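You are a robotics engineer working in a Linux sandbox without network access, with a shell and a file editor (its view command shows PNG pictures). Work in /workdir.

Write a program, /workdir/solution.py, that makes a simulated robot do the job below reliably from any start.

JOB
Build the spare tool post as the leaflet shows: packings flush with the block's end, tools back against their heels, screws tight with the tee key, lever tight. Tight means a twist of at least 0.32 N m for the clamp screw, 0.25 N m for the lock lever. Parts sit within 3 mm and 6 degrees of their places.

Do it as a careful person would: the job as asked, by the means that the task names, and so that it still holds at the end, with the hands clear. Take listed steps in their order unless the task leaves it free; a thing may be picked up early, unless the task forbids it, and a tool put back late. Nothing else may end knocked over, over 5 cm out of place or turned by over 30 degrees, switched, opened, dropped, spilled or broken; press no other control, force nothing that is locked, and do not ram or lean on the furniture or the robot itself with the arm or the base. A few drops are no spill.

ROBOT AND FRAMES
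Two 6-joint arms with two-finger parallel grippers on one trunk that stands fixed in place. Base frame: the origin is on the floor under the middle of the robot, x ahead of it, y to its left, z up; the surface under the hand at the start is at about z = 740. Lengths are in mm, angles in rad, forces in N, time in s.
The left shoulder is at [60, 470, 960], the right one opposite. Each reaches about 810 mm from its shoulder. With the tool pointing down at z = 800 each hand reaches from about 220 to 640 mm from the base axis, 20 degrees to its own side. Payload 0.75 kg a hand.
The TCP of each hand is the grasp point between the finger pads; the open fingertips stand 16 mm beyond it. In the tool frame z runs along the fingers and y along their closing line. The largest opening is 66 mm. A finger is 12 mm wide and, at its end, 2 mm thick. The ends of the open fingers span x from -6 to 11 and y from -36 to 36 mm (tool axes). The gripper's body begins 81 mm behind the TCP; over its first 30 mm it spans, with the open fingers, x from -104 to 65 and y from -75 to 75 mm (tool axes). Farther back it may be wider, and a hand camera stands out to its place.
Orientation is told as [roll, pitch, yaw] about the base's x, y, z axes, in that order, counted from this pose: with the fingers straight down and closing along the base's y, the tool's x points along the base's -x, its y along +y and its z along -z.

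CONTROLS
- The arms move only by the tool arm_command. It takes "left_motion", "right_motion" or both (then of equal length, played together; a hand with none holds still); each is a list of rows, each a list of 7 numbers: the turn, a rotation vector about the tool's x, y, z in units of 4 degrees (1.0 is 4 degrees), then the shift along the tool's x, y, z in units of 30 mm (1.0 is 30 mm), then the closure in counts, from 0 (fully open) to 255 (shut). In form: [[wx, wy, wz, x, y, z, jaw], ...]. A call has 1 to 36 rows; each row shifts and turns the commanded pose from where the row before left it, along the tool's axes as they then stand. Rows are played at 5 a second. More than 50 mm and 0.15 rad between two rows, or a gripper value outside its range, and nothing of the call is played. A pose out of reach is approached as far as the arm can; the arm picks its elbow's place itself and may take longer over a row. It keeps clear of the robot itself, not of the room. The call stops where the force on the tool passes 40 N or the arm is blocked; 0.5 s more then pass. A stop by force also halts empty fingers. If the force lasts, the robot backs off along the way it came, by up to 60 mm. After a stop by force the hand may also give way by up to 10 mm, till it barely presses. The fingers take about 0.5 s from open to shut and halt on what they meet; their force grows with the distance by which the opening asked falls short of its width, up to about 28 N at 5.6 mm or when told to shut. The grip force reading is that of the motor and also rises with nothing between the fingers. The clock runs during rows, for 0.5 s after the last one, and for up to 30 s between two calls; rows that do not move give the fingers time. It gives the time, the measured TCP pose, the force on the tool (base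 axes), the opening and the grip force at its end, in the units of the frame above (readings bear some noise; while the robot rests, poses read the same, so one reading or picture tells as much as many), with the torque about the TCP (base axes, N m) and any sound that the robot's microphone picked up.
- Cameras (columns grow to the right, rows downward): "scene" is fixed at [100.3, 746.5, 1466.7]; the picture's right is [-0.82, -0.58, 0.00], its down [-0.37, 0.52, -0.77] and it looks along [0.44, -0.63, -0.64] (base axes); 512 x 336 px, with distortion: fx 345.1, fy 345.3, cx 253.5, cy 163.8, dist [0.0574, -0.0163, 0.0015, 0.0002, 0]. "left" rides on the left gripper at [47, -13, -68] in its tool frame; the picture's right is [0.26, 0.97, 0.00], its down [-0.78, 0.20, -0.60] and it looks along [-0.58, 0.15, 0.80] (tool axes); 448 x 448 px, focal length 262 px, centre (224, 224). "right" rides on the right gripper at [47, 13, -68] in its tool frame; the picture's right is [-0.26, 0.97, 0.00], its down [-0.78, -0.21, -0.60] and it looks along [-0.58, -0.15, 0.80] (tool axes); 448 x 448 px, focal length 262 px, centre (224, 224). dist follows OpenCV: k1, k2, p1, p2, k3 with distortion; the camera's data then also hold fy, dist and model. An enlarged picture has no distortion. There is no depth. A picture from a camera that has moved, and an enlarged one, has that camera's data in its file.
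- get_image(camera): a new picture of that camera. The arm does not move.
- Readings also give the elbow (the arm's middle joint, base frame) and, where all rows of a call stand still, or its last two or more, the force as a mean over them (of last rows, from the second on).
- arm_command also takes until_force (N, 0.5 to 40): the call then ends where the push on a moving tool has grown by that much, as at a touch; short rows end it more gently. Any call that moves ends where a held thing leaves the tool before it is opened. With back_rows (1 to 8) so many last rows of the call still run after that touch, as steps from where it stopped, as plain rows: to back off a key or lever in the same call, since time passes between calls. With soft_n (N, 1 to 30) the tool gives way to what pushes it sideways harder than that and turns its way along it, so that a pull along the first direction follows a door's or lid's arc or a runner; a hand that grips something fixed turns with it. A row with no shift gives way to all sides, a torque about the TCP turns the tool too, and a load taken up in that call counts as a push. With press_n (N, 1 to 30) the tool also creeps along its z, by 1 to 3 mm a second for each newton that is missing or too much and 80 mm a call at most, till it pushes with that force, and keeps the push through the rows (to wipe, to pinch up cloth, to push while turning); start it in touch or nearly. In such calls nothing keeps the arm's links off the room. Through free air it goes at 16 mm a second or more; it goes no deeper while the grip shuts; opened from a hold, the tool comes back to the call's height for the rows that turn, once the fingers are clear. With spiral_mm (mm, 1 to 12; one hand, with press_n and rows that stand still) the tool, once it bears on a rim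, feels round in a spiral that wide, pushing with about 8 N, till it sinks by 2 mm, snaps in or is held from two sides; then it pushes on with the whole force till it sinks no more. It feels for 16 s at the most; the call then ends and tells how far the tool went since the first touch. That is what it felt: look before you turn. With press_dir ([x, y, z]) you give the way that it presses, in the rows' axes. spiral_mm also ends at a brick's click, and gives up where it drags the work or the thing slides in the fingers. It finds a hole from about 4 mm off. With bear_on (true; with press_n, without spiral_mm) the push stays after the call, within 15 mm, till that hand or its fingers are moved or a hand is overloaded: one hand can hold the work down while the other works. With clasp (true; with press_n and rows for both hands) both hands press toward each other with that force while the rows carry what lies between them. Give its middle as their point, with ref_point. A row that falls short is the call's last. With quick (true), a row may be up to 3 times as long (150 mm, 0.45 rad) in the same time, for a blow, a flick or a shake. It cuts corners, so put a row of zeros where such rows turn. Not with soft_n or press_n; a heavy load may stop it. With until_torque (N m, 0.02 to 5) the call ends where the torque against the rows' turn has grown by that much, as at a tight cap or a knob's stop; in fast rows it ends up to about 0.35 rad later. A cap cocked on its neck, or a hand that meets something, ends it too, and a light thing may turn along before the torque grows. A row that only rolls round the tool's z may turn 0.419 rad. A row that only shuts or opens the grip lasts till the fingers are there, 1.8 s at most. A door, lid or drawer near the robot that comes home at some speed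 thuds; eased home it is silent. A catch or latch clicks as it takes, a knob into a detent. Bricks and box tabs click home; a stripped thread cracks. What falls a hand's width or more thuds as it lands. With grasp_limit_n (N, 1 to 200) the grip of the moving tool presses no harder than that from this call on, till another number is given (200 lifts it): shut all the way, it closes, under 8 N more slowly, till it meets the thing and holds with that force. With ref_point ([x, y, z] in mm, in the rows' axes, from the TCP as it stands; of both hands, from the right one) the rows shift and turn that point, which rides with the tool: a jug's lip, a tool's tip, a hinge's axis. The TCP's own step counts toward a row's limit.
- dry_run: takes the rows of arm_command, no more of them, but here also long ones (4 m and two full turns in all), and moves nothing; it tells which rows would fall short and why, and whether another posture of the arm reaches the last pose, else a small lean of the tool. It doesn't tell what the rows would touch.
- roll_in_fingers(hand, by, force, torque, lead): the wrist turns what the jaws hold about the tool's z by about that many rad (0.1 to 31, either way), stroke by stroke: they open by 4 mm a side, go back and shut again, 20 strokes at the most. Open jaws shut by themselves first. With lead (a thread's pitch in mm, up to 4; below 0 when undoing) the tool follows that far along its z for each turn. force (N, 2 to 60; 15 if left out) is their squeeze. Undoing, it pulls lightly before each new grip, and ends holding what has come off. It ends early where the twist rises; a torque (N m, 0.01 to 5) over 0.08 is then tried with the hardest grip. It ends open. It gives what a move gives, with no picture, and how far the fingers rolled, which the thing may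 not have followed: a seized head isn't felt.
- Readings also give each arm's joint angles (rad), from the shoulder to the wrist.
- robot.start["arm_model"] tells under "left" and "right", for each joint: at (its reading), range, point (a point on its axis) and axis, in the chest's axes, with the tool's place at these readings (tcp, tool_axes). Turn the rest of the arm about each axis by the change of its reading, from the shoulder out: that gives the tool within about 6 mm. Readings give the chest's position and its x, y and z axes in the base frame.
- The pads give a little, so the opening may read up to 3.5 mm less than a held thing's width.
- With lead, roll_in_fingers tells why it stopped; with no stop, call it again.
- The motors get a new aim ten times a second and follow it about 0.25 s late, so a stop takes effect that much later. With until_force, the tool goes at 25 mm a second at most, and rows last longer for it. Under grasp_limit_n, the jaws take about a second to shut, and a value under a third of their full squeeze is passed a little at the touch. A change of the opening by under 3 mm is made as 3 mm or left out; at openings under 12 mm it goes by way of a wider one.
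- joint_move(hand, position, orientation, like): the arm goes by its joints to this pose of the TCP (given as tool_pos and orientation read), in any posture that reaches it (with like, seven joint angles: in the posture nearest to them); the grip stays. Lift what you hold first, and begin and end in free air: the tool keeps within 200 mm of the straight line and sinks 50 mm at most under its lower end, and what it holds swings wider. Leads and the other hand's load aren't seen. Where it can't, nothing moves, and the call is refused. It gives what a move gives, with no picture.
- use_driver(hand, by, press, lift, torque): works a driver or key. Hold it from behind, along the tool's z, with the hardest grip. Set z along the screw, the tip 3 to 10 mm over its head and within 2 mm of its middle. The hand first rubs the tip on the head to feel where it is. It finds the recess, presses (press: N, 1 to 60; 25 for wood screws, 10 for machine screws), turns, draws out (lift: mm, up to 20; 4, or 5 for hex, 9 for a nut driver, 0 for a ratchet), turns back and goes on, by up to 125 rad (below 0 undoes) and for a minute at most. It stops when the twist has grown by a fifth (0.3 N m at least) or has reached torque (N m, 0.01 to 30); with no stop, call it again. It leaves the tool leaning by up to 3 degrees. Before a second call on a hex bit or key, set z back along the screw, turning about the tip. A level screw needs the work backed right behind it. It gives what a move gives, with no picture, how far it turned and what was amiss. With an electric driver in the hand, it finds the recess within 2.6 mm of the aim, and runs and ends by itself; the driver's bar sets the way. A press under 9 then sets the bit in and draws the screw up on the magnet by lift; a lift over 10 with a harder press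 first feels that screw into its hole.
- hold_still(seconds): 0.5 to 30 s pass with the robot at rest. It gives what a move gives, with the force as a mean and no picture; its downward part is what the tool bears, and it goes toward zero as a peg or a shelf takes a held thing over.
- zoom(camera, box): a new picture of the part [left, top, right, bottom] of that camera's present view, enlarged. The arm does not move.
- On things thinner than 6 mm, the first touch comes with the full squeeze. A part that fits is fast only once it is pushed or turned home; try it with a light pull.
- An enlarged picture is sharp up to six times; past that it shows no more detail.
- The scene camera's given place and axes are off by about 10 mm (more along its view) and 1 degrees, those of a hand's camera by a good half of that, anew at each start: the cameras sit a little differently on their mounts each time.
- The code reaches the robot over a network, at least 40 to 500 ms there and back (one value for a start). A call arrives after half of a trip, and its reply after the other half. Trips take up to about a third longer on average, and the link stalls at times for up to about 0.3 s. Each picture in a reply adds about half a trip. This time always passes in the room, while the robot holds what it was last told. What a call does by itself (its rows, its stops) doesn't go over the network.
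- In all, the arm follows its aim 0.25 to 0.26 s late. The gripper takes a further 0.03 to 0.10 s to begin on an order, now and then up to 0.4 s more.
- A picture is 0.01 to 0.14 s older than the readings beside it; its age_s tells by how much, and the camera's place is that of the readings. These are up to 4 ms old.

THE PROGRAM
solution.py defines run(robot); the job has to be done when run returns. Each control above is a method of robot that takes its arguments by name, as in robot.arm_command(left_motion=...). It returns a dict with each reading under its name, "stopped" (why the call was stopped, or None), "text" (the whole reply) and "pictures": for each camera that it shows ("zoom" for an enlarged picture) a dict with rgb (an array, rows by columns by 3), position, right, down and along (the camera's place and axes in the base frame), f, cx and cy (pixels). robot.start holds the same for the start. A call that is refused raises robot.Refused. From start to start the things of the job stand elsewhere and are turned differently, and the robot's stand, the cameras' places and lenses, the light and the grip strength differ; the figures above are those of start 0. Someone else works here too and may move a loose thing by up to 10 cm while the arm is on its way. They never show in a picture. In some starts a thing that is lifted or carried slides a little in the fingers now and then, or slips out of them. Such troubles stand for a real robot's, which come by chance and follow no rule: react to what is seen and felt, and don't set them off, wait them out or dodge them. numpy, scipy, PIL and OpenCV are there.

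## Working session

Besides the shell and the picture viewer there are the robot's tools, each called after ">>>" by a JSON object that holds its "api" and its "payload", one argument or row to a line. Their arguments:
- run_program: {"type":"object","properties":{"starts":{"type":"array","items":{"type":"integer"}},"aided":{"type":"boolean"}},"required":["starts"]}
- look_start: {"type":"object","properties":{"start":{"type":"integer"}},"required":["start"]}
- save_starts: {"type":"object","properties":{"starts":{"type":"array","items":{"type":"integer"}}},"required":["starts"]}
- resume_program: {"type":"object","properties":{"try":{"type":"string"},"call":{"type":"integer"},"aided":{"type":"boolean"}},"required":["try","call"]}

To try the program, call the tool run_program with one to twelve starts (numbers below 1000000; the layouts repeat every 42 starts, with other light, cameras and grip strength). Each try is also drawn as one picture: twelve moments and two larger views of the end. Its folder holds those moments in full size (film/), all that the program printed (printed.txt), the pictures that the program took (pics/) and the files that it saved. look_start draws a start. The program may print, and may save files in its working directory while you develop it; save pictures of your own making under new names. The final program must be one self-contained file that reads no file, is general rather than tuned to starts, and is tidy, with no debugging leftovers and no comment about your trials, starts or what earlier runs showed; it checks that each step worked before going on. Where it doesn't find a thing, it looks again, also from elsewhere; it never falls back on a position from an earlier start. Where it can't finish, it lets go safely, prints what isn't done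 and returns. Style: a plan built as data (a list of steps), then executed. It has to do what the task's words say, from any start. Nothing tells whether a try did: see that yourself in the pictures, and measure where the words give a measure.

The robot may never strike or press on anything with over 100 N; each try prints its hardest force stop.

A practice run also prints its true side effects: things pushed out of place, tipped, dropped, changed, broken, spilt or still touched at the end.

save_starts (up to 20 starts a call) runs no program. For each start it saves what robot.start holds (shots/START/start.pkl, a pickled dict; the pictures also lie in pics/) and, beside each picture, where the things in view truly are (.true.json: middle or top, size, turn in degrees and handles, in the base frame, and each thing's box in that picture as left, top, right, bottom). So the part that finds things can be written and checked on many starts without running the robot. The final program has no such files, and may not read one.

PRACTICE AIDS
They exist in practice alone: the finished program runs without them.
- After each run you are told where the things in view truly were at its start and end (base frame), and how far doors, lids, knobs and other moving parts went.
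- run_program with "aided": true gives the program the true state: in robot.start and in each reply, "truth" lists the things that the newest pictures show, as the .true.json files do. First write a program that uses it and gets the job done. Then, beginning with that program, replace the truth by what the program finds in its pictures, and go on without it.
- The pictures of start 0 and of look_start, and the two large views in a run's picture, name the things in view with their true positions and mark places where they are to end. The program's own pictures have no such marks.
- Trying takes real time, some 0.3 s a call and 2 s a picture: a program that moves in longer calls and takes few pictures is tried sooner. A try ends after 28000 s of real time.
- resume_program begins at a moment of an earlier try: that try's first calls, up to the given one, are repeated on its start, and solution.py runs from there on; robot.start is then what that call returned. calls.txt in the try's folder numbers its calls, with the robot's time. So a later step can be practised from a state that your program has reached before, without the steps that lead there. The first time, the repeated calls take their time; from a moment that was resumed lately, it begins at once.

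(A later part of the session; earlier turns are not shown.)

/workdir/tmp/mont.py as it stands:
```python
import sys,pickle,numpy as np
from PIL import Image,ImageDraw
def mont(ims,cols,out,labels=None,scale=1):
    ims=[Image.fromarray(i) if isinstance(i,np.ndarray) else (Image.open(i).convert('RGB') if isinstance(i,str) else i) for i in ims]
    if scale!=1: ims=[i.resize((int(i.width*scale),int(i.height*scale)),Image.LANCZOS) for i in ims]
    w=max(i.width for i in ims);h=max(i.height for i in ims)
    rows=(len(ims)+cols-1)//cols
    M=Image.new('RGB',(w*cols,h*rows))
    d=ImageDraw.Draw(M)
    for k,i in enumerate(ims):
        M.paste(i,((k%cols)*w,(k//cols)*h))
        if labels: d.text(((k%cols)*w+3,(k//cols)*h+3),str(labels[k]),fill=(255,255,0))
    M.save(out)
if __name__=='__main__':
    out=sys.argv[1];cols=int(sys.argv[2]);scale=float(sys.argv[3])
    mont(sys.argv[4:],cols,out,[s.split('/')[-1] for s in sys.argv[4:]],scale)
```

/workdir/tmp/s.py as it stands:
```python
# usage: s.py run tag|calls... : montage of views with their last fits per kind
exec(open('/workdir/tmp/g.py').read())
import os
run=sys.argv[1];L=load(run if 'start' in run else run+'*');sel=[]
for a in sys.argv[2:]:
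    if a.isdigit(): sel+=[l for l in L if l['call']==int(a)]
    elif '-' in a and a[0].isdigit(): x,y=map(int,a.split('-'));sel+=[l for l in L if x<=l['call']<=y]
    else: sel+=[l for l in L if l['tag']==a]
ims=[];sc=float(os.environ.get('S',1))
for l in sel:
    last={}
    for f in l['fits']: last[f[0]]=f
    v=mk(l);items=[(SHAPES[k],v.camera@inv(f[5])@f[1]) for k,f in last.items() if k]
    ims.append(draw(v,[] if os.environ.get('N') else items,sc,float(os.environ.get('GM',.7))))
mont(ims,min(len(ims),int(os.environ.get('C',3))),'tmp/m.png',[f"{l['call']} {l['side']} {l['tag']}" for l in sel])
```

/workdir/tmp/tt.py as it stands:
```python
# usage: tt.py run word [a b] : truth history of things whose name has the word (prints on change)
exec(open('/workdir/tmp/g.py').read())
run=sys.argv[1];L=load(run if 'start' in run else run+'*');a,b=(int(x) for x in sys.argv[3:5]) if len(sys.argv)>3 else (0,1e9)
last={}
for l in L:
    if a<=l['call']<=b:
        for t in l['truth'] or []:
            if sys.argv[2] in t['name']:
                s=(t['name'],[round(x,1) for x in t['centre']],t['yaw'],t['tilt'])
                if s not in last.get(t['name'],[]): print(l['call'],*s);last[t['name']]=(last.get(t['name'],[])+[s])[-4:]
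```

>>> {"api": "run_program", "payload": {
  "starts": [42,43,44,45,47,49,50,53,54,56,58,61],
  "aided": true
}}

```text
start 42: the program ran to its end; ended at 5660 s after 2045 calls; force stops 0; side effects: tp lever on the floor; picture: runs/061_start42/film.png
truly, at the start (base frame, mm): bronze pivot sleeve middle [442.0, 23.0, 764.0], turned 88.0 degrees; seating ring middle [723.0, 318.0, 744.0], turned 32.0 degrees; slotted tool block middle [529.0, 233.0, 761.0], turned 90.0 degrees; heeled packing middle [431.0, 447.0, 748.0], turned -113.0 degrees; green lathe tool middle [679.0, 426.0, 746.0], turned -100.0 degrees; heeled packing middle [402.0, 303.0, 748.0], turned 177.0 degrees; green lathe tool middle [540.0, 388.0, 746.0], turned -107.0 degrees; tall post collar middle [542.0, -382.0, 754.0], turned 34.0 degrees; brass thrust washer middle [659.0, -107.0, 762.0], turned -126.0 degrees; clamp screw middle [412.0, -49.0, 745.0], turned -64.0 degrees; clamp screw middle [546.0, -171.0, 745.0], turned -115.0 degrees; clamp screw middle [367.0, -268.0, 745.0], turned 87.0 degrees; clamp screw middle [370.0, -354.0, 745.0], turned 96.0 degrees; lock lever middle [650.0, -264.0, 751.0], turned -16.0 degrees; screw block middle [450.0, -280.0, 751.0], turned -90.0 degrees; washer peg middle [659.0, -107.0, 752.0], turned -126.0 degrees
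truly, at the end (base frame, mm): slotted tool block middle [560.0, 30.0, 823.0], turned 88.0 degrees; heeled packing middle [572.0, 8.0, 820.0], turned 88.0 degrees; green lathe tool middle [555.0, 9.0, 823.0], turned 88.0 degrees; heeled packing middle [548.0, 53.0, 820.0], turned -92.0 degrees; clamp screw middle [545.0, 9.0, 844.0], turned -83.0 degrees; lock lever middle [261.0, 228.0, 15.0], turned -170.0 degrees; packing rest middle [450.0, 360.0, 747.0], turned -90.0 degrees; screw block middle [450.0, -280.0, 751.0], turned -90.0 degrees; red tee key middle [690.0, -360.0, 799.0], turned -66.0 degrees; key block middle [690.0, -360.0, 757.0], turned -66.0 degrees
the socket of the screw is not seen
the key sticks in the socket
the key sticks in the socket
the left arm does not get where it is sent
the left arm does not get where it is sent
the lever is not in the fingers
no lever is found
no lever is found
no lever is found
Not done: run the lever down; tighten the lever; take the hands away

start 43: the program did not end by itself; ended at 165 s after 74 calls; force stops 0; side effects: none; picture: runs/061_start43/film.png
truly, at the start (base frame, mm): bronze pivot sleeve middle [318.0, 27.0, 764.0], turned 170.0 degrees; seating ring middle [374.0, -84.0, 744.0], turned 79.0 degrees; slotted tool block middle [363.0, 148.0, 761.0], turned 24.0 degrees; heeled packing middle [420.0, 425.0, 748.0], turned 73.0 degrees; green lathe tool middle [731.0, 282.0, 746.0], turned -29.0 degrees; heeled packing middle [339.0, 325.0, 748.0], turned 136.0 degrees; green lathe tool middle [503.0, 311.0, 746.0], turned -60.0 degrees; tall post collar middle [328.0, -252.0, 754.0], turned 21.0 degrees; brass thrust washer middle [373.0, -180.0, 762.0], turned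 -55.0 degrees; clamp screw middle [504.0, -311.0, 745.0], turned -159.0 degrees; clamp screw middle [460.0, -343.0, 745.0], turned -81.0 degrees; clamp screw middle [345.0, -382.0, 745.0], turned 144.0 degrees; clamp screw middle [413.0, -492.0, 745.0], turned -95.0 degrees; lock lever middle [601.0, -270.0, 751.0], turned 164.0 degrees; washer peg middle [373.0, -180.0, 752.0], turned -55.0 degrees; screw block middle [400.0, -330.0, 751.0], turned -90.0 degrees
truly, at the end (base frame, mm): bronze pivot sleeve middle [318.0, 27.0, 764.0], turned 170.0 degrees; seating ring middle [374.0, -84.0, 744.0], turned 79.0 degrees; slotted tool block middle [363.0, 148.0, 761.0], turned 24.0 degrees; heeled packing middle [420.0, 425.0, 748.0], turned 73.0 degrees; green lathe tool middle [731.0, 282.0, 746.0], turned -29.0 degrees; heeled packing middle [339.0, 325.0, 748.0], turned 136.0 degrees; green lathe tool middle [503.0, 311.0, 746.0], turned -60.0 degrees; tall post collar middle [328.0, -252.0, 754.0], turned 21.0 degrees; brass thrust washer middle [373.0, -180.0, 762.0], turned -55.0 degrees; clamp screw middle [504.0, -311.0, 745.0], turned -159.0 degrees; clamp screw middle [460.0, -343.0, 745.0], turned -81.0 degrees; clamp screw middle [345.0, -382.0, 745.0], turned 144.0 degrees; clamp screw middle [413.0, -492.0, 745.0], turned -95.0 degrees; lock lever middle [601.0, -270.0, 751.0], turned 164.0 degrees; red tee key middle [521.0, -399.0, 799.0], turned -89.0 degrees; screw block middle [400.0, -330.0, 751.0], turned -90.0 degrees

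start 44: the program ran to its end; ended at 1219 s after 514 calls; force stops 0; side effects: none; picture: runs/061_start44/film.png
truly, at the start (base frame, mm): bronze pivot sleeve middle [280.0, 77.0, 764.0], turned -25.0 degrees; seating ring middle [418.0, 291.0, 744.0], turned 42.0 degrees; slotted tool block middle [311.0, 159.0, 761.0], turned -125.0 degrees; heeled packing middle [313.0, 408.0, 758.0], turned -132.0 degrees; green lathe tool middle [499.0, 500.0, 746.0], turned 163.0 degrees; heeled packing middle [270.0, 300.0, 748.0], turned 148.0 degrees; green lathe tool middle [510.0, 351.0, 746.0], turned 136.0 degrees; tall post collar middle [451.0, 201.0, 754.0], turned -41.0 degrees; brass thrust washer middle [383.0, -95.0, 762.0], turned -57.0 degrees; clamp screw middle [312.0, -7.0, 745.0], turned 110.0 degrees; clamp screw middle [433.0, -240.0, 745.0], turned -59.0 degrees; clamp screw middle [288.0, -202.0, 745.0], turned 133.0 degrees; clamp screw middle [269.0, -139.0, 745.0], turned 43.0 degrees; lock lever middle [555.0, -114.0, 751.0], turned -61.0 degrees; washer peg middle [383.0, -95.0, 752.0], turned -57.0 degrees; screw block middle [350.0, -230.0, 751.0], turned -90.0 degrees
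truly, at the end (base frame, mm): bronze pivot sleeve middle [460.0, 80.0, 818.0], turned 110.0 degrees; seating ring middle [460.0, 80.0, 798.0], turned -91.0 degrees; slotted tool block middle [460.0, 80.0, 823.0], turned -90.0 degrees; heeled packing middle [447.0, 102.0, 820.0], turned -88.0 degrees; green lathe tool middle [469.0, 13.0, 800.0], turned -91.0 degrees; heeled packing middle [477.0, 58.0, 820.0], turned 97.0 degrees; green lathe tool middle [464.0, 101.0, 823.0], turned -90.0 degrees; tall post collar middle [451.0, 201.0, 754.0], turned -41.0 degrees; brass thrust washer middle [383.0, -95.0, 762.0], turned -57.0 degrees; clamp screw middle [312.0, -7.0, 745.0], turned 110.0 degrees; clamp screw middle [433.0, -240.0, 745.0], turned -59.0 degrees; clamp screw middle [288.0, -202.0, 745.0], turned 133.0 degrees; clamp screw middle [269.0, -139.0, 745.0], turned 43.0 degrees; lock lever middle [555.0, -114.0, 751.0], turned -61.0 degrees; packing rest middle [302.0, 427.0, 747.0], turned -58.0 degrees; screw block middle [350.0, -230.0, 751.0], turned -90.0 degrees
the tool is not seen in its place
the tool is not seen in its place
the tool is not seen in its place
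no hand can get at the tool
Not done: put tool 2 in; run screw 1 down; run screw 2 down; run screw 3 down; run screw 4 down; check slot 1; check slot 2; look at the socket of screw 1; look at the socket of screw 2; look at the socket of screw 3; look at the socket of screw 4; tighten screw 1; tighten screw 2; tighten screw 3; tighten screw 4; put the key back; square the block; put the collar on; put the washer on; run the lever down; tighten the lever; take the hands away

start 45: the program did not end by itself; ended at 136 s after 68 calls; force stops 0; side effects: none; picture: runs/061_start45/film.png
truly, at the start (base frame, mm): bronze pivot sleeve middle [526.0, 402.0, 764.0], turned -176.0 degrees; seating ring middle [406.0, 340.0, 744.0], turned -102.0 degrees; slotted tool block middle [500.0, 279.0, 761.0], turned 165.0 degrees; heeled packing middle [424.0, 574.0, 748.0], turned -17.0 degrees; green lathe tool middle [601.0, 488.0, 746.0], turned 94.0 degrees; heeled packing middle [427.0, 461.0, 761.0], turned -58.0 degrees; green lathe tool middle [622.0, 432.0, 746.0], turned -110.0 degrees; tall post collar middle [363.0, 90.0, 754.0], turned 147.0 degrees; brass thrust washer middle [508.0, -73.0, 762.0], turned -66.0 degrees; clamp screw middle [443.0, -57.0, 745.0], turned 9.0 degrees; clamp screw middle [322.0, -161.0, 745.0], turned -92.0 degrees; clamp screw middle [332.0, -103.0, 745.0], turned -50.0 degrees; clamp screw middle [376.0, -313.0, 745.0], turned -149.0 degrees; lock lever middle [616.0, -155.0, 751.0], turned 10.0 degrees; screw block middle [400.0, -180.0, 751.0], turned -90.0 degrees; washer peg middle [508.0, -73.0, 752.0], turned -66.0 degrees
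truly, at the end (base frame, mm): bronze pivot sleeve middle [526.0, 402.0, 764.0], turned -176.0 degrees; seating ring middle [406.0, 340.0, 744.0], turned -102.0 degrees; slotted tool block middle [500.0, 279.0, 761.0], turned 165.0 degrees; heeled packing middle [424.0, 574.0, 748.0], turned -17.0 degrees; green lathe tool middle [601.0, 488.0, 746.0], turned 94.0 degrees; heeled packing middle [427.0, 461.0, 761.0], turned -58.0 degrees; green lathe tool middle [622.0, 432.0, 746.0], turned -110.0 degrees; tall post collar middle [363.0, 90.0, 754.0], turned 147.0 degrees; brass thrust washer middle [508.0, -73.0, 762.0], turned -66.0 degrees; clamp screw middle [443.0, -57.0, 745.0], turned 9.0 degrees; clamp screw middle [322.0, -161.0, 745.0], turned -92.0 degrees; clamp screw middle [332.0, -103.0, 745.0], turned -50.0 degrees; clamp screw middle [376.0, -313.0, 745.0], turned -149.0 degrees; lock lever middle [616.0, -155.0, 751.0], turned 10.0 degrees; packing rest middle [454.0, 506.0, 747.0], turned -89.0 degrees; screw block middle [400.0, -180.0, 751.0], turned -90.0 degrees

start 47: the program did not end by itself; ended at 145 s after 74 calls; force stops 0; side effects: none; picture: runs/061_start47/film.png
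truly, at the start (base frame, mm): bronze pivot sleeve middle [536.0, 247.0, 764.0], turned -28.0 degrees; seating ring middle [429.0, 171.0, 744.0], turned -32.0 degrees; slotted tool block middle [538.0, 152.0, 761.0], turned -47.0 degrees; heeled packing middle [316.0, 380.0, 748.0], turned 26.0 degrees; green lathe tool middle [515.0, 449.0, 746.0], turned -137.0 degrees; heeled packing middle [425.0, 167.0, 756.0], turned -152.0 degrees; green lathe tool middle [677.0, 281.0, 746.0], turned -56.0 degrees; tall post collar middle [566.0, -243.0, 754.0], turned -49.0 degrees; brass thrust washer middle [466.0, -204.0, 762.0], turned -90.0 degrees; clamp screw middle [347.0, -240.0, 745.0], turned -112.0 degrees; clamp screw middle [527.0, -194.0, 745.0], turned -159.0 degrees; clamp screw middle [296.0, -315.0, 745.0], turned -156.0 degrees; clamp screw middle [329.0, -375.0, 745.0], turned -166.0 degrees; lock lever middle [493.0, -381.0, 751.0], turned -70.0 degrees; packing rest middle [400.0, 310.0, 747.0], turned -90.0 degrees; washer peg middle [466.0, -204.0, 752.0], turned -90.0 degrees
truly, at the end (base frame, mm): seating ring middle [429.0, 171.0, 744.0], turned -32.0 degrees; slotted tool block middle [538.0, 152.0, 761.0], turned -47.0 degrees; heeled packing middle [316.0, 380.0, 748.0], turned 26.0 degrees; green lathe tool middle [515.0, 449.0, 746.0], turned -137.0 degrees; heeled packing middle [425.0, 167.0, 756.0], turned -152.0 degrees; green lathe tool middle [677.0, 281.0, 746.0], turned -56.0 degrees; tall post collar middle [566.0, -243.0, 754.0], turned -49.0 degrees; brass thrust washer middle [466.0, -204.0, 762.0], turned -90.0 degrees; clamp screw middle [347.0, -240.0, 745.0], turned -112.0 degrees; clamp screw middle [527.0, -194.0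, 745.0], turned -159.0 degrees; clamp screw middle [296.0, -315.0, 745.0], turned -156.0 degrees; clamp screw middle [329.0, -375.0, 745.0], turned -166.0 degrees; lock lever middle [493.0, -381.0, 751.0], turned -70.0 degrees; screw block middle [400.0, -330.0, 751.0], turned -90.0 degrees; packing rest middle [400.0, 310.0, 747.0], turned -90.0 degrees; red tee key middle [618.0, -410.0, 799.0], turned -112.0 degrees

start 49: the program did not end by itself; ended at 166 s after 70 calls; force stops 0; side effects: none; picture: runs/061_start49/film.png
truly, at the start (base frame, mm): bronze pivot sleeve middle [593.0, -220.0, 764.0], turned -105.0 degrees; seating ring middle [526.0, 167.0, 744.0], turned -57.0 degrees; slotted tool block middle [406.0, 139.0, 761.0], turned 87.0 degrees; heeled packing middle [452.0, 349.0, 748.0], turned 98.0 degrees; green lathe tool middle [658.0, 256.0, 746.0], turned 159.0 degrees; heeled packing middle [461.0, 255.0, 759.0], turned 42.0 degrees; green lathe tool middle [552.0, 327.0, 746.0], turned 4.0 degrees; tall post collar middle [476.0, -392.0, 754.0], turned 105.0 degrees; brass thrust washer middle [493.0, -314.0, 762.0], turned -60.0 degrees; clamp screw middle [326.0, -281.0, 745.0], turned 135.0 degrees; clamp screw middle [327.0, -215.0, 745.0], turned 168.0 degrees; clamp screw middle [399.0, -257.0, 745.0], turned -71.0 degrees; clamp screw middle [327.0, -456.0, 745.0], turned -63.0 degrees; lock lever middle [590.0, -333.0, 762.0], turned -118.0 degrees; packing rest middle [469.0, 296.0, 747.0], turned -100.0 degrees; screw block middle [400.0, -380.0, 751.0], turned -90.0 degrees
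truly, at the end (base frame, mm): bronze pivot sleeve middle [593.0, -220.0, 764.0], turned -105.0 degrees; seating ring middle [526.0, 167.0, 744.0], turned -57.0 degrees; slotted tool block middle [406.0, 139.0, 761.0], turned 87.0 degrees; heeled packing middle [452.0, 349.0, 748.0], turned 98.0 degrees; green lathe tool middle [658.0, 256.0, 746.0], turned 159.0 degrees; heeled packing middle [461.0, 255.0, 759.0], turned 42.0 degrees; green lathe tool middle [552.0, 327.0, 746.0], turned 4.0 degrees; tall post collar middle [476.0, -392.0, 754.0], turned 105.0 degrees; brass thrust washer middle [493.0, -314.0, 762.0], turned -60.0 degrees; clamp screw middle [326.0, -281.0, 745.0], turned 135.0 degrees; clamp screw middle [327.0, -215.0, 745.0], turned 168.0 degrees; clamp screw middle [399.0, -257.0, 745.0], turned -71.0 degrees; clamp screw middle [327.0, -456.0, 745.0], turned -63.0 degrees; lock lever middle [590.0, -333.0, 762.0], turned -118.0 degrees; screw block middle [400.0, -380.0, 751.0], turned -90.0 degrees; red tee key middle [597.0, -438.0, 799.0], turned -65.0 degrees

start 50: the program ran to its end; ended at 1563 s after 741 calls; force stops 0; side effects: none; picture: runs/061_start50/film.png
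truly, at the start (base frame, mm): bronze pivot sleeve middle [515.0, 498.0, 764.0], turned -117.0 degrees; seating ring middle [365.0, 283.0, 744.0], turned 5.0 degrees; slotted tool block middle [493.0, 220.0, 761.0], turned 13.0 degrees; heeled packing middle [311.0, 443.0, 751.0], turned 87.0 degrees; green lathe tool middle [665.0, 449.0, 746.0], turned -114.0 degrees; heeled packing middle [436.0, 424.0, 748.0], turned -125.0 degrees; green lathe tool middle [519.0, 373.0, 746.0], turned -125.0 degrees; tall post collar middle [585.0, -189.0, 754.0], turned 145.0 degrees; brass thrust washer middle [517.0, -221.0, 762.0], turned -81.0 degrees; clamp screw middle [424.0, -122.0, 745.0], turned 58.0 degrees; clamp screw middle [270.0, -137.0, 745.0], turned -157.0 degrees; clamp screw middle [287.0, -239.0, 745.0], turned -177.0 degrees; clamp screw middle [271.0, -187.0, 745.0], turned 176.0 degrees; lock lever middle [681.0, -151.0, 751.0], turned 127.0 degrees; screw block middle [350.0, -230.0, 751.0], turned -90.0 degrees; packing rest middle [302.0, 401.0, 747.0], turned -94.0 degrees
truly, at the end (base frame, mm): bronze pivot sleeve middle [460.0, 79.0, 818.0], turned -177.0 degrees; seating ring middle [460.0, 80.0, 798.0], turned -91.0 degrees; slotted tool block middle [460.0, 79.0, 823.0], turned -94.0 degrees; heeled packing middle [472.0, 56.0, 821.0], turned 87.0 degrees; green lathe tool middle [665.0, 449.0, 746.0], turned -114.0 degrees; heeled packing middle [449.0, 100.0, 820.0], turned 86.0 degrees; green lathe tool middle [331.0, 228.0, 746.0], turned 149.0 degrees; tall post collar middle [585.0, -189.0, 754.0], turned 145.0 degrees; brass thrust washer middle [517.0, -221.0, 762.0], turned -81.0 degrees; clamp screw middle [424.0, -122.0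, 745.0], turned 58.0 degrees; clamp screw middle [270.0, -137.0, 745.0], turned -157.0 degrees; clamp screw middle [287.0, -239.0, 745.0], turned -177.0 degrees; clamp screw middle [271.0, -187.0, 745.0], turned 176.0 degrees; lock lever middle [681.0, -151.0, 751.0], turned 127.0 degrees; red tee key middle [556.0, -321.0, 799.0], turned -65.0 degrees; packing rest middle [302.0, 401.0, 747.0], turned -94.0 degrees
the ring is not where it was
the packing is not in the fingers
the tool does not go into its slot
the tool does not go into its slot
the tool does not go into its slot
Not done: put tool 1 in; put tool 2 in; run screw 1 down; run screw 2 down; run screw 3 down; run screw 4 down; check slot 1; check slot 2; look at the socket of screw 1; look at the socket of screw 2; look at the socket of screw 3; look at the socket of screw 4; tighten screw 1; tighten screw 2; tighten screw 3; tighten screw 4; put the key back; square the block; put the collar on; put the washer on; run the lever down; tighten the lever; take the hands away

start 53: the program ran to its end; ended at 3142 s after 1391 calls; force stops 0; side effects: none; picture: runs/061_start53/film.png
truly, at the start (base frame, mm): bronze pivot sleeve middle [366.0, 102.0, 764.0], turned 80.0 degrees; seating ring middle [229.0, 233.0, 744.0], turned 55.0 degrees; slotted tool block middle [453.0, 166.0, 761.0], turned -178.0 degrees; heeled packing middle [236.0, 391.0, 748.0], turned 167.0 degrees; green lathe tool middle [343.0, 497.0, 746.0], turned -58.0 degrees; heeled packing middle [310.0, 252.0, 748.0], turned 169.0 degrees; green lathe tool middle [587.0, 338.0, 746.0], turned -72.0 degrees; tall post collar middle [306.0, 128.0, 754.0], turned -59.0 degrees; brass thrust washer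 middle [311.0, -124.0, 762.0], turned -116.0 degrees; clamp screw middle [233.0, -125.0, 745.0], turned -77.0 degrees; clamp screw middle [222.0, -249.0, 745.0], turned -170.0 degrees; clamp screw middle [363.0, -353.0, 745.0], turned -124.0 degrees; clamp screw middle [242.0, -369.0, 745.0], turned 96.0 degrees; lock lever middle [536.0, -223.0, 751.0], turned -161.0 degrees; washer peg middle [311.0, -124.0, 752.0], turned -116.0 degrees; packing rest middle [300.0, 360.0, 747.0], turned -90.0 degrees
truly, at the end (base frame, mm): seating ring middle [410.0, 29.0, 798.0], turned -91.0 degrees; slotted tool block middle [410.0, 30.0, 823.0], turned 90.0 degrees; heeled packing middle [425.0, 9.0, 820.0], turned 92.0 degrees; green lathe tool middle [409.0, 7.0, 823.0], turned 92.0 degrees; heeled packing middle [398.0, 52.0, 820.0], turned -91.0 degrees; green lathe tool middle [414.0, 51.0, 823.0], turned -91.0 degrees; tall post collar middle [410.0, 30.0, 858.0], turned -17.0 degrees; brass thrust washer middle [410.0, 30.0, 874.0], turned 164.0 degrees; clamp screw middle [424.0, 9.0, 844.0], turned -109.0 degrees; clamp screw middle [396.0, 51.0, 844.0], turned -168.0 degrees; clamp screw middle [396.0, 9.0, 844.0], turned -109.0 degrees; clamp screw middle [424.0, 51.0, 844.0], turned 118.0 degrees; lock lever middle [427.0, 9.0, 899.0], turned -141.0 degrees; red tee key middle [526.0, -366.0, 799.0], turned -58.0 degrees; packing rest middle [300.0, 360.0, 747.0], turned -90.0 degrees; screw block middle [300.0, -280.0, 751.0], turned -90.0 degrees
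the packing is not where it was
the screw is not seen in the fingers
The tool post is built.

start 54: the program ran to its end; ended at 3945 s after 1865 calls; force stops 0; side effects: none; picture: runs/061_start54/film.png
truly, at the start (base frame, mm): bronze pivot sleeve middle [438.0, 110.0, 764.0], turned 110.0 degrees; seating ring middle [648.0, 205.0, 744.0], turned -173.0 degrees; slotted tool block middle [545.0, 233.0, 761.0], turned -3.0 degrees; heeled packing middle [444.0, 473.0, 748.0], turned -1.0 degrees; green lathe tool middle [723.0, 390.0, 746.0], turned -48.0 degrees; heeled packing middle [469.0, 307.0, 762.0], turned -80.0 degrees; green lathe tool middle [613.0, 361.0, 746.0], turned -92.0 degrees; tall post collar middle [435.0, -99.0, 754.0], turned 117.0 degrees; brass thrust washer middle [569.0, -197.0, 762.0], turned -87.0 degrees; clamp screw middle [367.0, -125.0, 745.0], turned -100.0 degrees; clamp screw middle [393.0, -199.0, 745.0], turned -3.0 degrees; clamp screw middle [369.0, -293.0, 745.0], turned -103.0 degrees; clamp screw middle [460.0, -427.0, 745.0], turned -130.0 degrees; lock lever middle [667.0, -215.0, 751.0], turned 121.0 degrees; packing rest middle [465.0, 332.0, 747.0], turned -80.0 degrees; screw block middle [450.0, -280.0, 751.0], turned -90.0 degrees
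truly, at the end (base frame, mm): slotted tool block middle [560.0, 30.0, 823.0], turned 90.0 degrees; heeled packing middle [573.0, 9.0, 820.0], turned 93.0 degrees; green lathe tool middle [557.0, 8.0, 823.0], turned 90.0 degrees; heeled packing middle [548.0, 51.0, 820.0], turned -90.0 degrees; green lathe tool middle [564.0, 51.0, 823.0], turned -90.0 degrees; tall post collar middle [560.0, 30.0, 858.0], turned 113.0 degrees; brass thrust washer middle [560.0, 30.0, 874.0], turned -51.0 degrees; clamp screw middle [546.0, 51.0, 844.0], turned 146.0 degrees; clamp screw middle [545.0, 9.0, 844.0], turned -99.0 degrees; clamp screw middle [573.0, 9.0, 844.0], turned -142.0 degrees; lock lever middle [559.0, 3.0, 899.0], turned 178.0 degrees; packing rest middle [465.0, 332.0, 747.0], turned -80.0 degrees; screw block middle [450.0, -280.0, 751.0], turned -90.0 degrees; key block middle [533.0, -333.0, 757.0], turned -105.0 degrees; red tee key middle [638.0, -270.0, 747.0], turned 68.0 degrees; washer peg middle [571.0, -190.0, 752.0], turned -88.0 degrees
the lever is not in the fingers
the lever is not in the fingers
the lever is not in the fingers
The tool post is built.

start 56: the program did not end by itself; ended at 148 s after 72 calls; force stops 0; side effects: none; picture: runs/061_start56/film.png
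truly, at the start (base frame, mm): bronze pivot sleeve middle [512.0, 459.0, 764.0], turned -79.0 degrees; seating ring middle [355.0, 96.0, 744.0], turned -41.0 degrees; slotted tool block middle [415.0, 242.0, 761.0], turned 41.0 degrees; heeled packing middle [343.0, 460.0, 756.0], turned 130.0 degrees; green lathe tool middle [595.0, 473.0, 746.0], turned 113.0 degrees; heeled packing middle [369.0, 334.0, 748.0], turned 112.0 degrees; green lathe tool middle [530.0, 382.0, 746.0], turned -114.0 degrees; tall post collar middle [557.0, -247.0, 754.0], turned -94.0 degrees; brass thrust washer middle [476.0, -163.0, 762.0], turned -72.0 degrees; clamp screw middle [379.0, 15.0, 745.0], turned 47.0 degrees; clamp screw middle [457.0, -85.0, 745.0], turned -169.0 degrees; clamp screw middle [325.0, -207.0, 745.0], turned -87.0 degrees; clamp screw middle [399.0, -360.0, 745.0], turned -112.0 degrees; lock lever middle [591.0, -166.0, 751.0], turned -137.0 degrees; washer peg middle [476.0, -163.0, 752.0], turned -72.0 degrees; screw block middle [400.0, -230.0, 751.0], turned -90.0 degrees
truly, at the end (base frame, mm): bronze pivot sleeve middle [512.0, 459.0, 764.0], turned -79.0 degrees; seating ring middle [355.0, 96.0, 744.0], turned -41.0 degrees; slotted tool block middle [415.0, 242.0, 761.0], turned 41.0 degrees; heeled packing middle [343.0, 460.0, 756.0], turned 130.0 degrees; green lathe tool middle [595.0, 473.0, 746.0], turned 113.0 degrees; heeled packing middle [369.0, 334.0, 748.0], turned 112.0 degrees; green lathe tool middle [530.0, 382.0, 746.0], turned -114.0 degrees; tall post collar middle [557.0, -247.0, 754.0], turned -94.0 degrees; brass thrust washer middle [476.0, -163.0, 762.0], turned -72.0 degrees; clamp screw middle [379.0, 15.0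, 745.0], turned 47.0 degrees; clamp screw middle [457.0, -85.0, 745.0], turned -169.0 degrees; clamp screw middle [325.0, -207.0, 745.0], turned -87.0 degrees; clamp screw middle [399.0, -360.0, 745.0], turned -112.0 degrees; lock lever middle [591.0, -166.0, 751.0], turned -137.0 degrees; packing rest middle [394.0, 440.0, 747.0], turned -94.0 degrees; screw block middle [400.0, -230.0, 751.0], turned -90.0 degrees

start 58: the program ran to its end; ended at 3233 s after 1313 calls; force stops 0; side effects: none; picture: runs/061_start58/film.png
truly, at the start (base frame, mm): bronze pivot sleeve middle [480.0, 186.0, 764.0], turned -124.0 degrees; seating ring middle [547.0, 130.0, 744.0], turned 70.0 degrees; slotted tool block middle [294.0, 182.0, 761.0], turned -154.0 degrees; heeled packing middle [258.0, 378.0, 758.0], turned -59.0 degrees; green lathe tool middle [513.0, 551.0, 746.0], turned -75.0 degrees; heeled packing middle [223.0, 292.0, 751.0], turned 106.0 degrees; green lathe tool middle [476.0, 329.0, 746.0], turned 114.0 degrees; tall post collar middle [519.0, -298.0, 754.0], turned -149.0 degrees; brass thrust washer middle [401.0, -154.0, 762.0], turned -103.0 degrees; clamp screw middle [296.0, -79.0, 745.0], turned 108.0 degrees; clamp screw middle [288.0, -217.0, 745.0], turned 74.0 degrees; clamp screw middle [327.0, -236.0, 761.0], turned -84.0 degrees; clamp screw middle [304.0, -369.0, 745.0], turned -123.0 degrees; lock lever middle [611.0, -201.0, 751.0], turned 163.0 degrees; washer peg middle [401.0, -154.0, 752.0], turned -103.0 degrees; screw block middle [325.0, -214.0, 751.0], turned -84.0 degrees
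truly, at the end (base frame, mm): bronze pivot sleeve middle [410.0, 80.0, 818.0], turned -140.0 degrees; seating ring middle [410.0, 80.0, 798.0], turned -89.0 degrees; slotted tool block middle [410.0, 80.0, 823.0], turned -90.0 degrees; heeled packing middle [399.0, 101.0, 820.0], turned -90.0 degrees; green lathe tool middle [409.0, 32.0, 800.0], turned 35.0 degrees; heeled packing middle [424.0, 58.0, 820.0], turned 89.0 degrees; green lathe tool middle [417.0, 101.0, 823.0], turned -90.0 degrees; tall post collar middle [519.0, -298.0, 754.0], turned -149.0 degrees; brass thrust washer middle [401.0, -154.0, 762.0], turned -103.0 degrees; clamp screw middle [396.0, 101.0, 844.0], turned -128.0 degrees; clamp screw middle [397.0, 59.0, 844.0], turned -48.0 degrees; clamp screw middle [327.0, -236.0, 761.0], turned -84.0 degrees; clamp screw middle [424.0, 101.0, 844.0], turned 105.0 degrees; lock lever middle [611.0, -201.0, 751.0], turned 163.0 degrees; red tee key middle [402.0, -361.0, 799.0], turned -89.0 degrees; key block middle [402.0, -361.0, 757.0], turned -89.0 degrees
the left wrist would have to swing round
the tool is not seen in its place
no screw is found
no screw is found
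no screw is found
no screw is found
Not done: run screw 4 down; check slot 1; check slot 2; look at the socket of screw 1; look at the socket of screw 2; look at the socket of screw 3; look at the socket of screw 4; tighten screw 1; tighten screw 2; tighten screw 3; tighten screw 4; put the key back; square the block; put the collar on; put the washer on; run the lever down; tighten the lever; take the hands away

start 61: the program did not end by itself; ended at 138 s after 72 calls; force stops 0; side effects: none; picture: runs/061_start61/film.png
truly, at the start (base frame, mm): bronze pivot sleeve middle [490.0, 33.0, 764.0], turned -35.0 degrees; seating ring middle [641.0, 341.0, 744.0], turned 70.0 degrees; slotted tool block middle [411.0, 17.0, 761.0], turned 37.0 degrees; heeled packing middle [367.0, 348.0, 748.0], turned -37.0 degrees; green lathe tool middle [583.0, 215.0, 746.0], turned 30.0 degrees; heeled packing middle [292.0, 178.0, 752.0], turned -82.0 degrees; green lathe tool middle [493.0, 217.0, 746.0], turned 31.0 degrees; tall post collar middle [495.0, -390.0, 754.0], turned 96.0 degrees; brass thrust washer middle [582.0, -248.0, 762.0], turned -78.0 degrees; clamp screw middle [307.0, -348.0, 745.0], turned -131.0 degrees; clamp screw middle [537.0, -365.0, 745.0], turned 152.0 degrees; clamp screw middle [417.0, -255.0, 745.0], turned -112.0 degrees; clamp screw middle [399.0, -513.0, 745.0], turned -92.0 degrees; lock lever middle [618.0, -374.0, 751.0], turned 66.0 degrees; packing rest middle [355.0, 192.0, 747.0], turned -102.0 degrees; screw block middle [400.0, -380.0, 751.0], turned -90.0 degrees
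truly, at the end (base frame, mm): bronze pivot sleeve middle [490.0, 33.0, 764.0], turned -35.0 degrees; seating ring middle [641.0, 341.0, 744.0], turned 70.0 degrees; slotted tool block middle [411.0, 17.0, 761.0], turned 37.0 degrees; heeled packing middle [367.0, 348.0, 748.0], turned -37.0 degrees; green lathe tool middle [583.0, 215.0, 746.0], turned 30.0 degrees; heeled packing middle [292.0, 178.0, 752.0], turned -82.0 degrees; green lathe tool middle [493.0, 217.0, 746.0], turned 31.0 degrees; tall post collar middle [495.0, -390.0, 754.0], turned 96.0 degrees; brass thrust washer middle [582.0, -248.0, 762.0], turned -78.0 degrees; clamp screw middle [307.0, -348.0, 745.0], turned -131.0 degrees; clamp screw middle [537.0, -365.0, 745.0], turned 152.0 degrees; clamp screw middle [417.0, -255.0, 745.0], turned -112.0 degrees; clamp screw middle [399.0, -513.0, 745.0], turned -92.0 degrees; lock lever middle [618.0, -374.0, 751.0], turned 66.0 degrees; screw block middle [400.0, -380.0, 751.0], turned -90.0 degrees; red tee key middle [579.0, -525.0, 799.0], turned -96.0 degrees
```

```bash
cd /workdir; free -m; cat /sys/fs/cgroup/memory.max /sys/fs/cgroup/memory.events /sys/fs/cgroup/memory.peak 2>/dev/null; for s in 43 45 47; do ls runs/061_start$s; tail -n 3 runs/061_start$s/log.txt runs/061_start$s/printed.txt; done; for s in 42 44 50 53 54 58; do tail -n1 runs/061_start$s/log.txt; done; df -h /workdir | tail -1
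```

```text
               total        used        free      shared  buff/cache   available
Mem:            3984         354        3582          13         277        3629
Swap:              0           0           0
calls.txt
film
film.png
log.txt
pics
printed.txt
solution.py
state_0.pkl
==> runs/061_start43/log.txt <==
   0     0s ##### calibrate the arms on the slide
  44   111s == kept 0
  44   111s ##### find the parts

==> runs/061_start43/printed.txt <==
calls.txt
film
film.png
log.txt
pics
printed.txt
solution.py
state_0.pkl
==> runs/061_start45/log.txt <==
   0     0s ##### calibrate the arms on the slide
  38    88s == kept 0
  38    88s ##### find the parts

==> runs/061_start45/printed.txt <==
calls.txt
film
film.png
log.txt
pics
printed.txt
solution.py
state_0.pkl
==> runs/061_start47/log.txt <==
   0     0s ##### calibrate the arms on the slide
  44   100s == kept 0
  44   100s ##### find the parts

==> runs/061_start47/printed.txt <==
2045  5659s real 5156 cpu 262
 514  1219s real 1193 cpu 111
 741  1563s real 1440 cpu 170
1391  3142s real 2847 cpu 246
1865  3945s real 3730 cpu 165
1313  3233s real 2833 cpu 316
/dev/vda        252G  4.2G   78G   6% /
```

```bash
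cd /workdir && cat tmp/g.py; dmesg 2>/dev/null | grep -i -E "oom|killed" | tail -8; W=150 ./L 061_start44 | sed -n 1,200p
```

```text
import sys,glob;sys.path.insert(0,'/workdir/tmp')
exec(''.join(open(f).read() for f in sorted(glob.glob('/workdir/src/[0-9]_*.py'))))
import pickle
from mont import mont
np.set_printoptions(precision=2,suppress=True,linewidth=200)
def P(T): return f"[{T[0,3]:.1f} {T[1,3]:.1f} {T[2,3]:.1f} | "+' '.join(f'{a:.1f}' for a in Rotation.from_matrix(T[:3,:3]).as_euler('xyz',degrees=True))+']'
def load(run): return pickle.load(open(glob.glob(f'/workdir/runs/{run}/log.pkl')[0],'rb'))
def mk(l,cam=None):
    v=View(dict(rgb=cv2.imdecode(l['png'],1),f=l['f'],cx=l['c'][0],cy=l['c'][1]),l['camera'] if cam is None else cam,[(finger_shape(round(l['opening'])),l['pose'])]);v.log=l;return v
def draw(view,items,scale=1.5,gamma=.7,flip=True):
    im=cv2.resize((255*(view.rgb/255)**gamma).astype(np.uint8),None,fx=scale,fy=scale,interpolation=cv2.INTER_CUBIC)
    for k,(sh,T) in enumerate(items):
        for u in view.outline(sh,T,5)[1]: cv2.circle(im,tuple(np.round(((u+.5)*scale-.5)*8).astype(int)),7,[(0,255,255),(255,255,0),(255,0,255),(0,255,0)][k%4],-1,cv2.LINE_AA,3)
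    return np.ascontiguousarray(im[::-1,::-1]) if flip else im
_d=open('/workdir/src/dev.py').read()
exec('def restore'+_d.split('def restore')[1].split('def run')[0].replace("D.calls=s['call'];",""))
def state(run,name): return restore(None,pickle.load(open(glob.glob(f'/workdir/runs/{run}*/state_{name}.pkl')[0],'rb')))
/workdir/runs/061_start44
 0 0s ##### calibrate the arms on the slide
 44 104s ##### find the parts
 74 154s ##### bring the parts within reach
 74 154s ##### put the sleeve on
 78 163s inspect sleeve True [279.9 78.3 740.1 | -0.2 -0.1 0.0] (rot [-0.17 0. 0.01] mm [0.26 -0.71 0.19])
 86 186s take sleeve left skew 0 moved (rot [-1.02 1.12 -0.12] mm [-0.11 0.09 0.52]) opening 17.1 of 18 tilt 39 score 0.71
 93 205s lined sleeve [0.43 2.86 -0.01] [-0.9 1.87 -5.35] left [-0.1 0.57 -0.51]
 94 208s entry [-1.07 0.05 -0.58] [3.5, -3.8, -1.3]
 98 216s seated (rot [-0.22 1.04 -0.04] mm [0.02 -0.11 2.21]) [-3.0, 4.5, -2.0]
 103 224s released (rot [0.03 -0.2 -0.] mm [0.26 -0.32 -0.25]) ([460.0, 80.0, 818.0], 110.0, 0)
 103 224s ##### put the ring on
 107 234s inspect ring True [418.6 293.0 739.1 | 0.3 0.3 131.3] (rot [-0.47 -0.04 -6.49] mm [0.96 0.17 -0.94])
 116 261s take ring left skew 0 moved (rot [0.07 0.11 0.39] mm [0.13 0.1 1.01]) opening 52.8 of 54 tilt 22 score 0.89
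 124 286s lined ring [0.24 -0.48 0.21] [-1.51 -0.2 -7.88] left [0.13 -0.29 0.01]
 125 288s entry [-0.01 0.31 -2.42] [-4.7, 4.0, -2.3]
 134 304s lined ring [-0.1 1.21 -1.28] [-0.74 -0.62 -4.16] left [0.25 -0.19 -0.58]
 135 306s entry [0.24 -0.83 0.52] [1.1, -1.1, -2.9]
 139 312s seated (rot [0.16 0.34 -0.88] mm [-0.21 -0.15 2.11]) [-4.5, 4.1, -1.2]
 143 317s released (rot [0.02 -0.36 -0.8] mm [-0.21 -0.74 1.08]) ([460.0, 79.0, 798.0], -91.0, 0)
 143 317s ##### put the block on
 147 326s inspect block True [310.4 161.1 741.1 | 0.2 -0.1 144.5] (rot [0.06 0.61 0.] mm [-0.77 -0.09 1.43])
 155 349s take block left skew 0 moved (rot [0.19 -0.45 0.45] mm [0.6 0.28 -0.45]) opening 51.9 of 52 tilt 60 score 0.65
 163 368s lined block [0.82 -0.31 0.32] [2.08 0.27 -6.63] left [0.27 -0.23 -0.64]
 164 371s entry [-0.25 0.37 -0.68] [2.4, 0.0, -7.6]
 171 384s lined block [0.01 -0.04 0.34] [0.76 -0.16 -0.29] left [0.21 -0.44 -0.62]
 172 386s entry [0.11 -0.16 1.] [-0.3, -0.8, -7.6]
 175 389s seated (rot [1.74 -0.18 0.87] mm [0.59 0.93 0.25]) [0.1, -1.3, -7.6]
 180 398s released (rot [-0.23 -0.22 -1.18] mm [-0.43 -0.5 1.87]) ([460.0, 80.0, 823.0], -90.0, 0)
 180 398s ##### put packing 1 in
 184 410s inspect packing True [309.0 407.8 749.9 | -26.1 7.0 -45.3] (rot [-17.06 23.75 0.09] mm [-1.6 -0.38 -0.14])
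 194 437s take packing left skew 0 moved (rot [-0.06 -0.42 0.15] mm [0.59 -0.43 -0.12]) opening 11.0 of 12 tilt 27 score 0.87
 201 458s lined packing [-0.89 -0.23 0.59] [0.06 -12.02 -4.42] left [-0.18 0.55 0.58]
 206 465s lined packing [-0.21 -0.44 0.08] [-0.18 0.76 0.6] left [0.1 -0.04 0.32]
 209 468s inside (rot [-0.75 -0.82 0.67] mm [-2.03 -0.46 -0.54])
 219 493s off packing 0 [-0.37 1.23 0.08] (-90.0, 0, [[-13.0, 23.0]])
 219 493s ##### put packing 2 in
 223 503s inspect packing True [269.8 302.0 739.1 | -0.1 0.1 -122.2] (rot [-0.35 2.21 -0.2] mm [0.22 -0.22 -1.41])
 231 532s take packing left skew 0 moved (rot [-0.04 0.35 -0.05] mm [0.08 -0.22 1.13]) opening 11.0 of 12 tilt 38 score 0.89
 237 544s set_down [372.4 281.9 740.0 | 0.0 0.0 -90.0]
 241 556s inspect packing True [372.3 282.9 740.0 | 0.9 -0.4 -90.3] (rot [-0.39 -0.89 -0.27] mm [-0.14 1.02 0.03])
 254 588s take packing left skew 0 moved (rot [-0. -0.44 0.06] mm [0.5 -0.45 -0.99]) opening 11.0 of 12 tilt 8 score 0.94
 263 616s lined packing [-1.38 -1.59 -1.63] [-0.17 11.1 5.04] left [0.13 -0.14 -0.33]
 269 624s lined packing [0.49 0.35 0.93] [0.86 0.07 -0.48] left [0.09 0.17 0.33]
 272 627s inside (rot [0.34 0.04 -0.37] mm [-0.4 0.53 -3.06])
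 283 657s off packing 1 [20.7 -0.26 0.45] (-90.0, 0, [[-13.0, 23.0], [-7.0, -21.0]])
 283 657s off packing 1 [20.7 -0.26 0.45] (-90.0, 0, [[-13.0, 23.0], [-7.0, -21.0]])
 298 692s off packing 1 [-0.54 0.16 0.73] (-90.0, 0, [[-13.0, 23.0], [14.0, -21.0]])
 298 692s ##### put tool 1 in
 304 710s off packing 0 [-0.4 1.23 0.02] (-90.0, 0, [[-13.0, 23.0], [14.0, -21.0]])
 308 718s inspect tool True [510.6 352.6 738.5 | 0.4 -0.0 -134.0] (rot [-0.24 -0.16 0.03] mm [1.56 0.75 -1.38])
 317 738s take tool left skew 0 moved (rot [0.86 0.84 -0.04] mm [0.11 0.24 0.09]) opening 11.3 of 12 tilt 15 score 0.90
 329 771s lined tool [-0.16 0.65 -0.33] [0.02 -12.37 -6.53] left [0.13 0.08 -0.18]
 336 781s lined tool [-1.07 -0.11 0.42] [-0.01 0.46 -0.74] left [-0.65 0.7 -0.86]
 339 784s inside (rot [-3.19 -1.12 -0.29] mm [0.62 -0.29 0.13])
 350 814s off tool 0 [0.38 -0.17 0.89] (-90.0, 0, [[-14.0, 23.0], [14.0, -21.0], [2.0, 21.0]])
 350 814s off packing 0 [-1.49 1.42 0.44] (-90.0, 0, [[-14.0, 23.0], [14.0, -21.0], [2.0, 21.0]])
 350 814s off packing 0 [-1.49 1.42 0.44] (-90.0, 0, [[-14.0, 23.0], [14.0, -21.0], [2.0, 21.0]])
 366 849s off tool 0 [0. -0.3 -0.13] (-90.0, 0, [[-13.0, 22.0], [14.0, -21.0], [4.0, 21.0]])
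 366 849s off packing 0 [-0.25 0.42 1.7] (-90.0, 0, [[-13.0, 22.0], [14.0, -21.0], [4.0, 21.0]])
 366 849s ##### put tool 2 in
 371 862s off packing 1 [-0.4 -0.3 1.71] (-90.0, 0, [[-13.0, 22.0], [14.0, -21.0], [4.0, 21.0]])
 375 872s inspect tool True [499.7 502.2 738.3 | 0.6 -0.3 -107.0] (rot [-0.46 -0.39 1.04] mm [1.11 0.43 -1.3])
 382 889s take tool left skew 0 moved (rot [0.31 -0.77 0.31] mm [1.26 3.52 -0.63]) opening 11.3 of 12 tilt 30 score 0.77
 393 923s lined tool [-0.18 -0.45 -0.34] [4.87 10.03 -1.] left [-0.2 -0.49 0.19]
 396 927s lined tool [-0.62 0.07 0.48] [-0.78 -0.36 -0.12] left [-0.32 -0.4 -0.22]
 400 932s inside (rot [1.05 -0.13 -0.35] mm [-0.96 -0.4 -0.25])
 409 955s off tool 1 [8.51 0.54 0.67] (-90.0, 0, [[-13.0, 22.0], [14.0, -21.0], [4.0, 21.0], [-11.0, -22.0]])
 409 955s off tool 1 [8.51 0.54 0.67] (-90.0, 0, [[-13.0, 22.0], [14.0, -21.0], [4.0, 21.0], [-11.0, -22.0]])
 435 1020s off tool 1 [4.75 1.6 4.64] (-90.0, 0, [[-13.0, 22.0], [17.0, -22.0], [4.0, 21.0]])
 435 1020s off tool 1 [4.75 1.6 4.64] (-90.0, 0, [[-13.0, 22.0], [17.0, -22.0], [4.0, 21.0]])
 451 1053s off tool 1 [2.4 2.9 6.85] (-90.0, 0, [[-13.0, 22.0], [17.0, -22.0], [4.0, 21.0]])
 451 1053s off tool 1 [2.4 2.9 6.85] (-90.0, 0, [[-13.0, 22.0], [17.0, -22.0], [4.0, 21.0]])
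 480 1122s off tool 1 [1.23 3.85 7.18] (-90.0, 0, [[-13.0, 22.0], [17.0, -22.0], [4.0, 21.0]])
 480 1122s off tool 1 [1.23 3.85 7.18] (-90.0, 0, [[-13.0, 22.0], [17.0, -22.0], [4.0, 21.0]])
 510 1203s off tool 1 [0. 3.87 8.28] (-90.0, 0, [[-13.0, 22.0], [17.0, -22.0], [4.0, 21.0]])
 510 1203s off tool 1 [0. 3.87 8.28] (-90.0, 0, [[-13.0, 22.0], [17.0, -22.0], [4.0, 21.0]])
 514 1219s real 1193 cpu 111
```

```bash
cd /workdir && python tmp/tt.py 061_start44 'lathe tool' 395 460; python tmp/tt.py 061_start44 'heeled' 395 460; A=1 W=250 ./L 061_start44 405 452;  S=0.75 C=4 python tmp/s.py 061_start44 408-436; sed -n 410,436p runs/061_start44/calls.txt | cut -c1-100
```

```text
395 green lathe tool [450.0, 42.0, 825.0] 90.0 1
395 green lathe tool [464.0, 101.0, 823.0] -90.0 0
399 green lathe tool [449.0, 57.0, 825.0] 90.0 0
408 green lathe tool [449.0, 58.0, 823.0] 91.0 0
413 green lathe tool [452.0, 56.0, 823.0] 97.0 0
414 green lathe tool [453.0, 56.0, 823.0] 97.0 0
414 green lathe tool [464.0, 101.0, 823.0] -90.0 0
421 green lathe tool [469.0, 13.0, 800.0] -91.0 180
395 heeled packing [447.0, 102.0, 820.0] -88.0 0
395 heeled packing [474.0, 59.0, 820.0] 92.0 0
421 heeled packing [477.0, 58.0, 820.0] 97.0 0
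/workdir/runs/061_start44
 409 955s gauge [[('slide', 0.73, 232), ('block', 0.5, 794), ('block', 0.72, 360), ('tool', 0.67, 223)], [('slide', 0.59, 96), ('block', 0.5, 794), ('block', 0.73, 430), ('tool', 0.67, 223)]]
 409 955s off tool 1 [8.51 0.54 0.67] (-90.0, 0, [[-13.0, 22.0], [14.0, -21.0], [4.0, 21.0], [-11.0, -22.0]])
 409 955s off tool 1 [8.51 0.54 0.67] (-90.0, 0, [[-13.0, 22.0], [14.0, -21.0], [4.0, 21.0], [-11.0, -22.0]])
 414 971s gauge [[('slide', 0.71, 56), ('block', 0.61, 614), ('block', 0.53, 320), ('tool', 0.5, 351)], [('slide', 0.69, 156), ('block', 0.61, 614), ('block', 0.78, 297), ('tool', 0.5, 351)]]
 435 1020s gauge [[('slide', 0.88, 68), ('block', 0.72, 789), ('block', 0.7, 420), ('tool', 0.41, 232)], [('slide', 0.84, 194), ('block', 0.72, 789), ('block', 0.74, 352), ('tool', 0.41, 232)]]
 435 1020s off tool 1 [4.75 1.6 4.64] (-90.0, 0, [[-13.0, 22.0], [17.0, -22.0], [4.0, 21.0]])
 435 1020s off tool 1 [4.75 1.6 4.64] (-90.0, 0, [[-13.0, 22.0], [17.0, -22.0], [4.0, 21.0]])
 440 1034s gauge [[('slide', 0.75, 55), ('block', 0.67, 636), ('block', 0.64, 333), ('tool', 0.46, 303)], [('slide', 0.48, 177), ('block', 0.67, 636), ('block', 0.76, 304), ('tool', 0.46, 303)]]
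 451 1053s gauge [[('slide', 0.81, 64), ('block', 0.68, 640), ('block', 0.73, 339), ('tool', 0.48, 296), ('tool', 0.31, 259), ('tool', 0.27, 269)], [('slide', 0.48, 205), ('block', 0.68, 640), ('block', 0.76, 304), ('tool', 0.48, 296), ('tool', 0.31,
 451 1053s off tool 1 [2.4 2.9 6.85] (-90.0, 0, [[-13.0, 22.0], [17.0, -22.0], [4.0, 21.0]])
 451 1053s off tool 1 [2.4 2.9 6.85] (-90.0, 0, [[-13.0, 22.0], [17.0, -22.0], [4.0, 21.0]])
410 961.3 s arm_command
411 965.5 s arm_command
412 970.8 s arm_command
413 971.1 s zoom
414 971.6 s zoom
415 974.8 s arm_command
416 976.7 s arm_command
417 978.5 s arm_command
418 980.8 s arm_command
419 982.2 s arm_command
420 984.5 s arm_command
421 984.8 s zoom
422 985.3 s zoom
423 987.2 s arm_command
424 990.4 s arm_command
425 991.6 s arm_command
426 996.5 s arm_command
427 1001.8 s arm_command
428 1006.9 s arm_command
429 1010.8 s arm_command
430 1011.2 s zoom
431 1011.6 s zoom
432 1015.1 s arm_command
433 1020.1 s arm_command
434 1020.4 s zoom
435 1020.9 s zoom
436 1026.5 s arm_command
```

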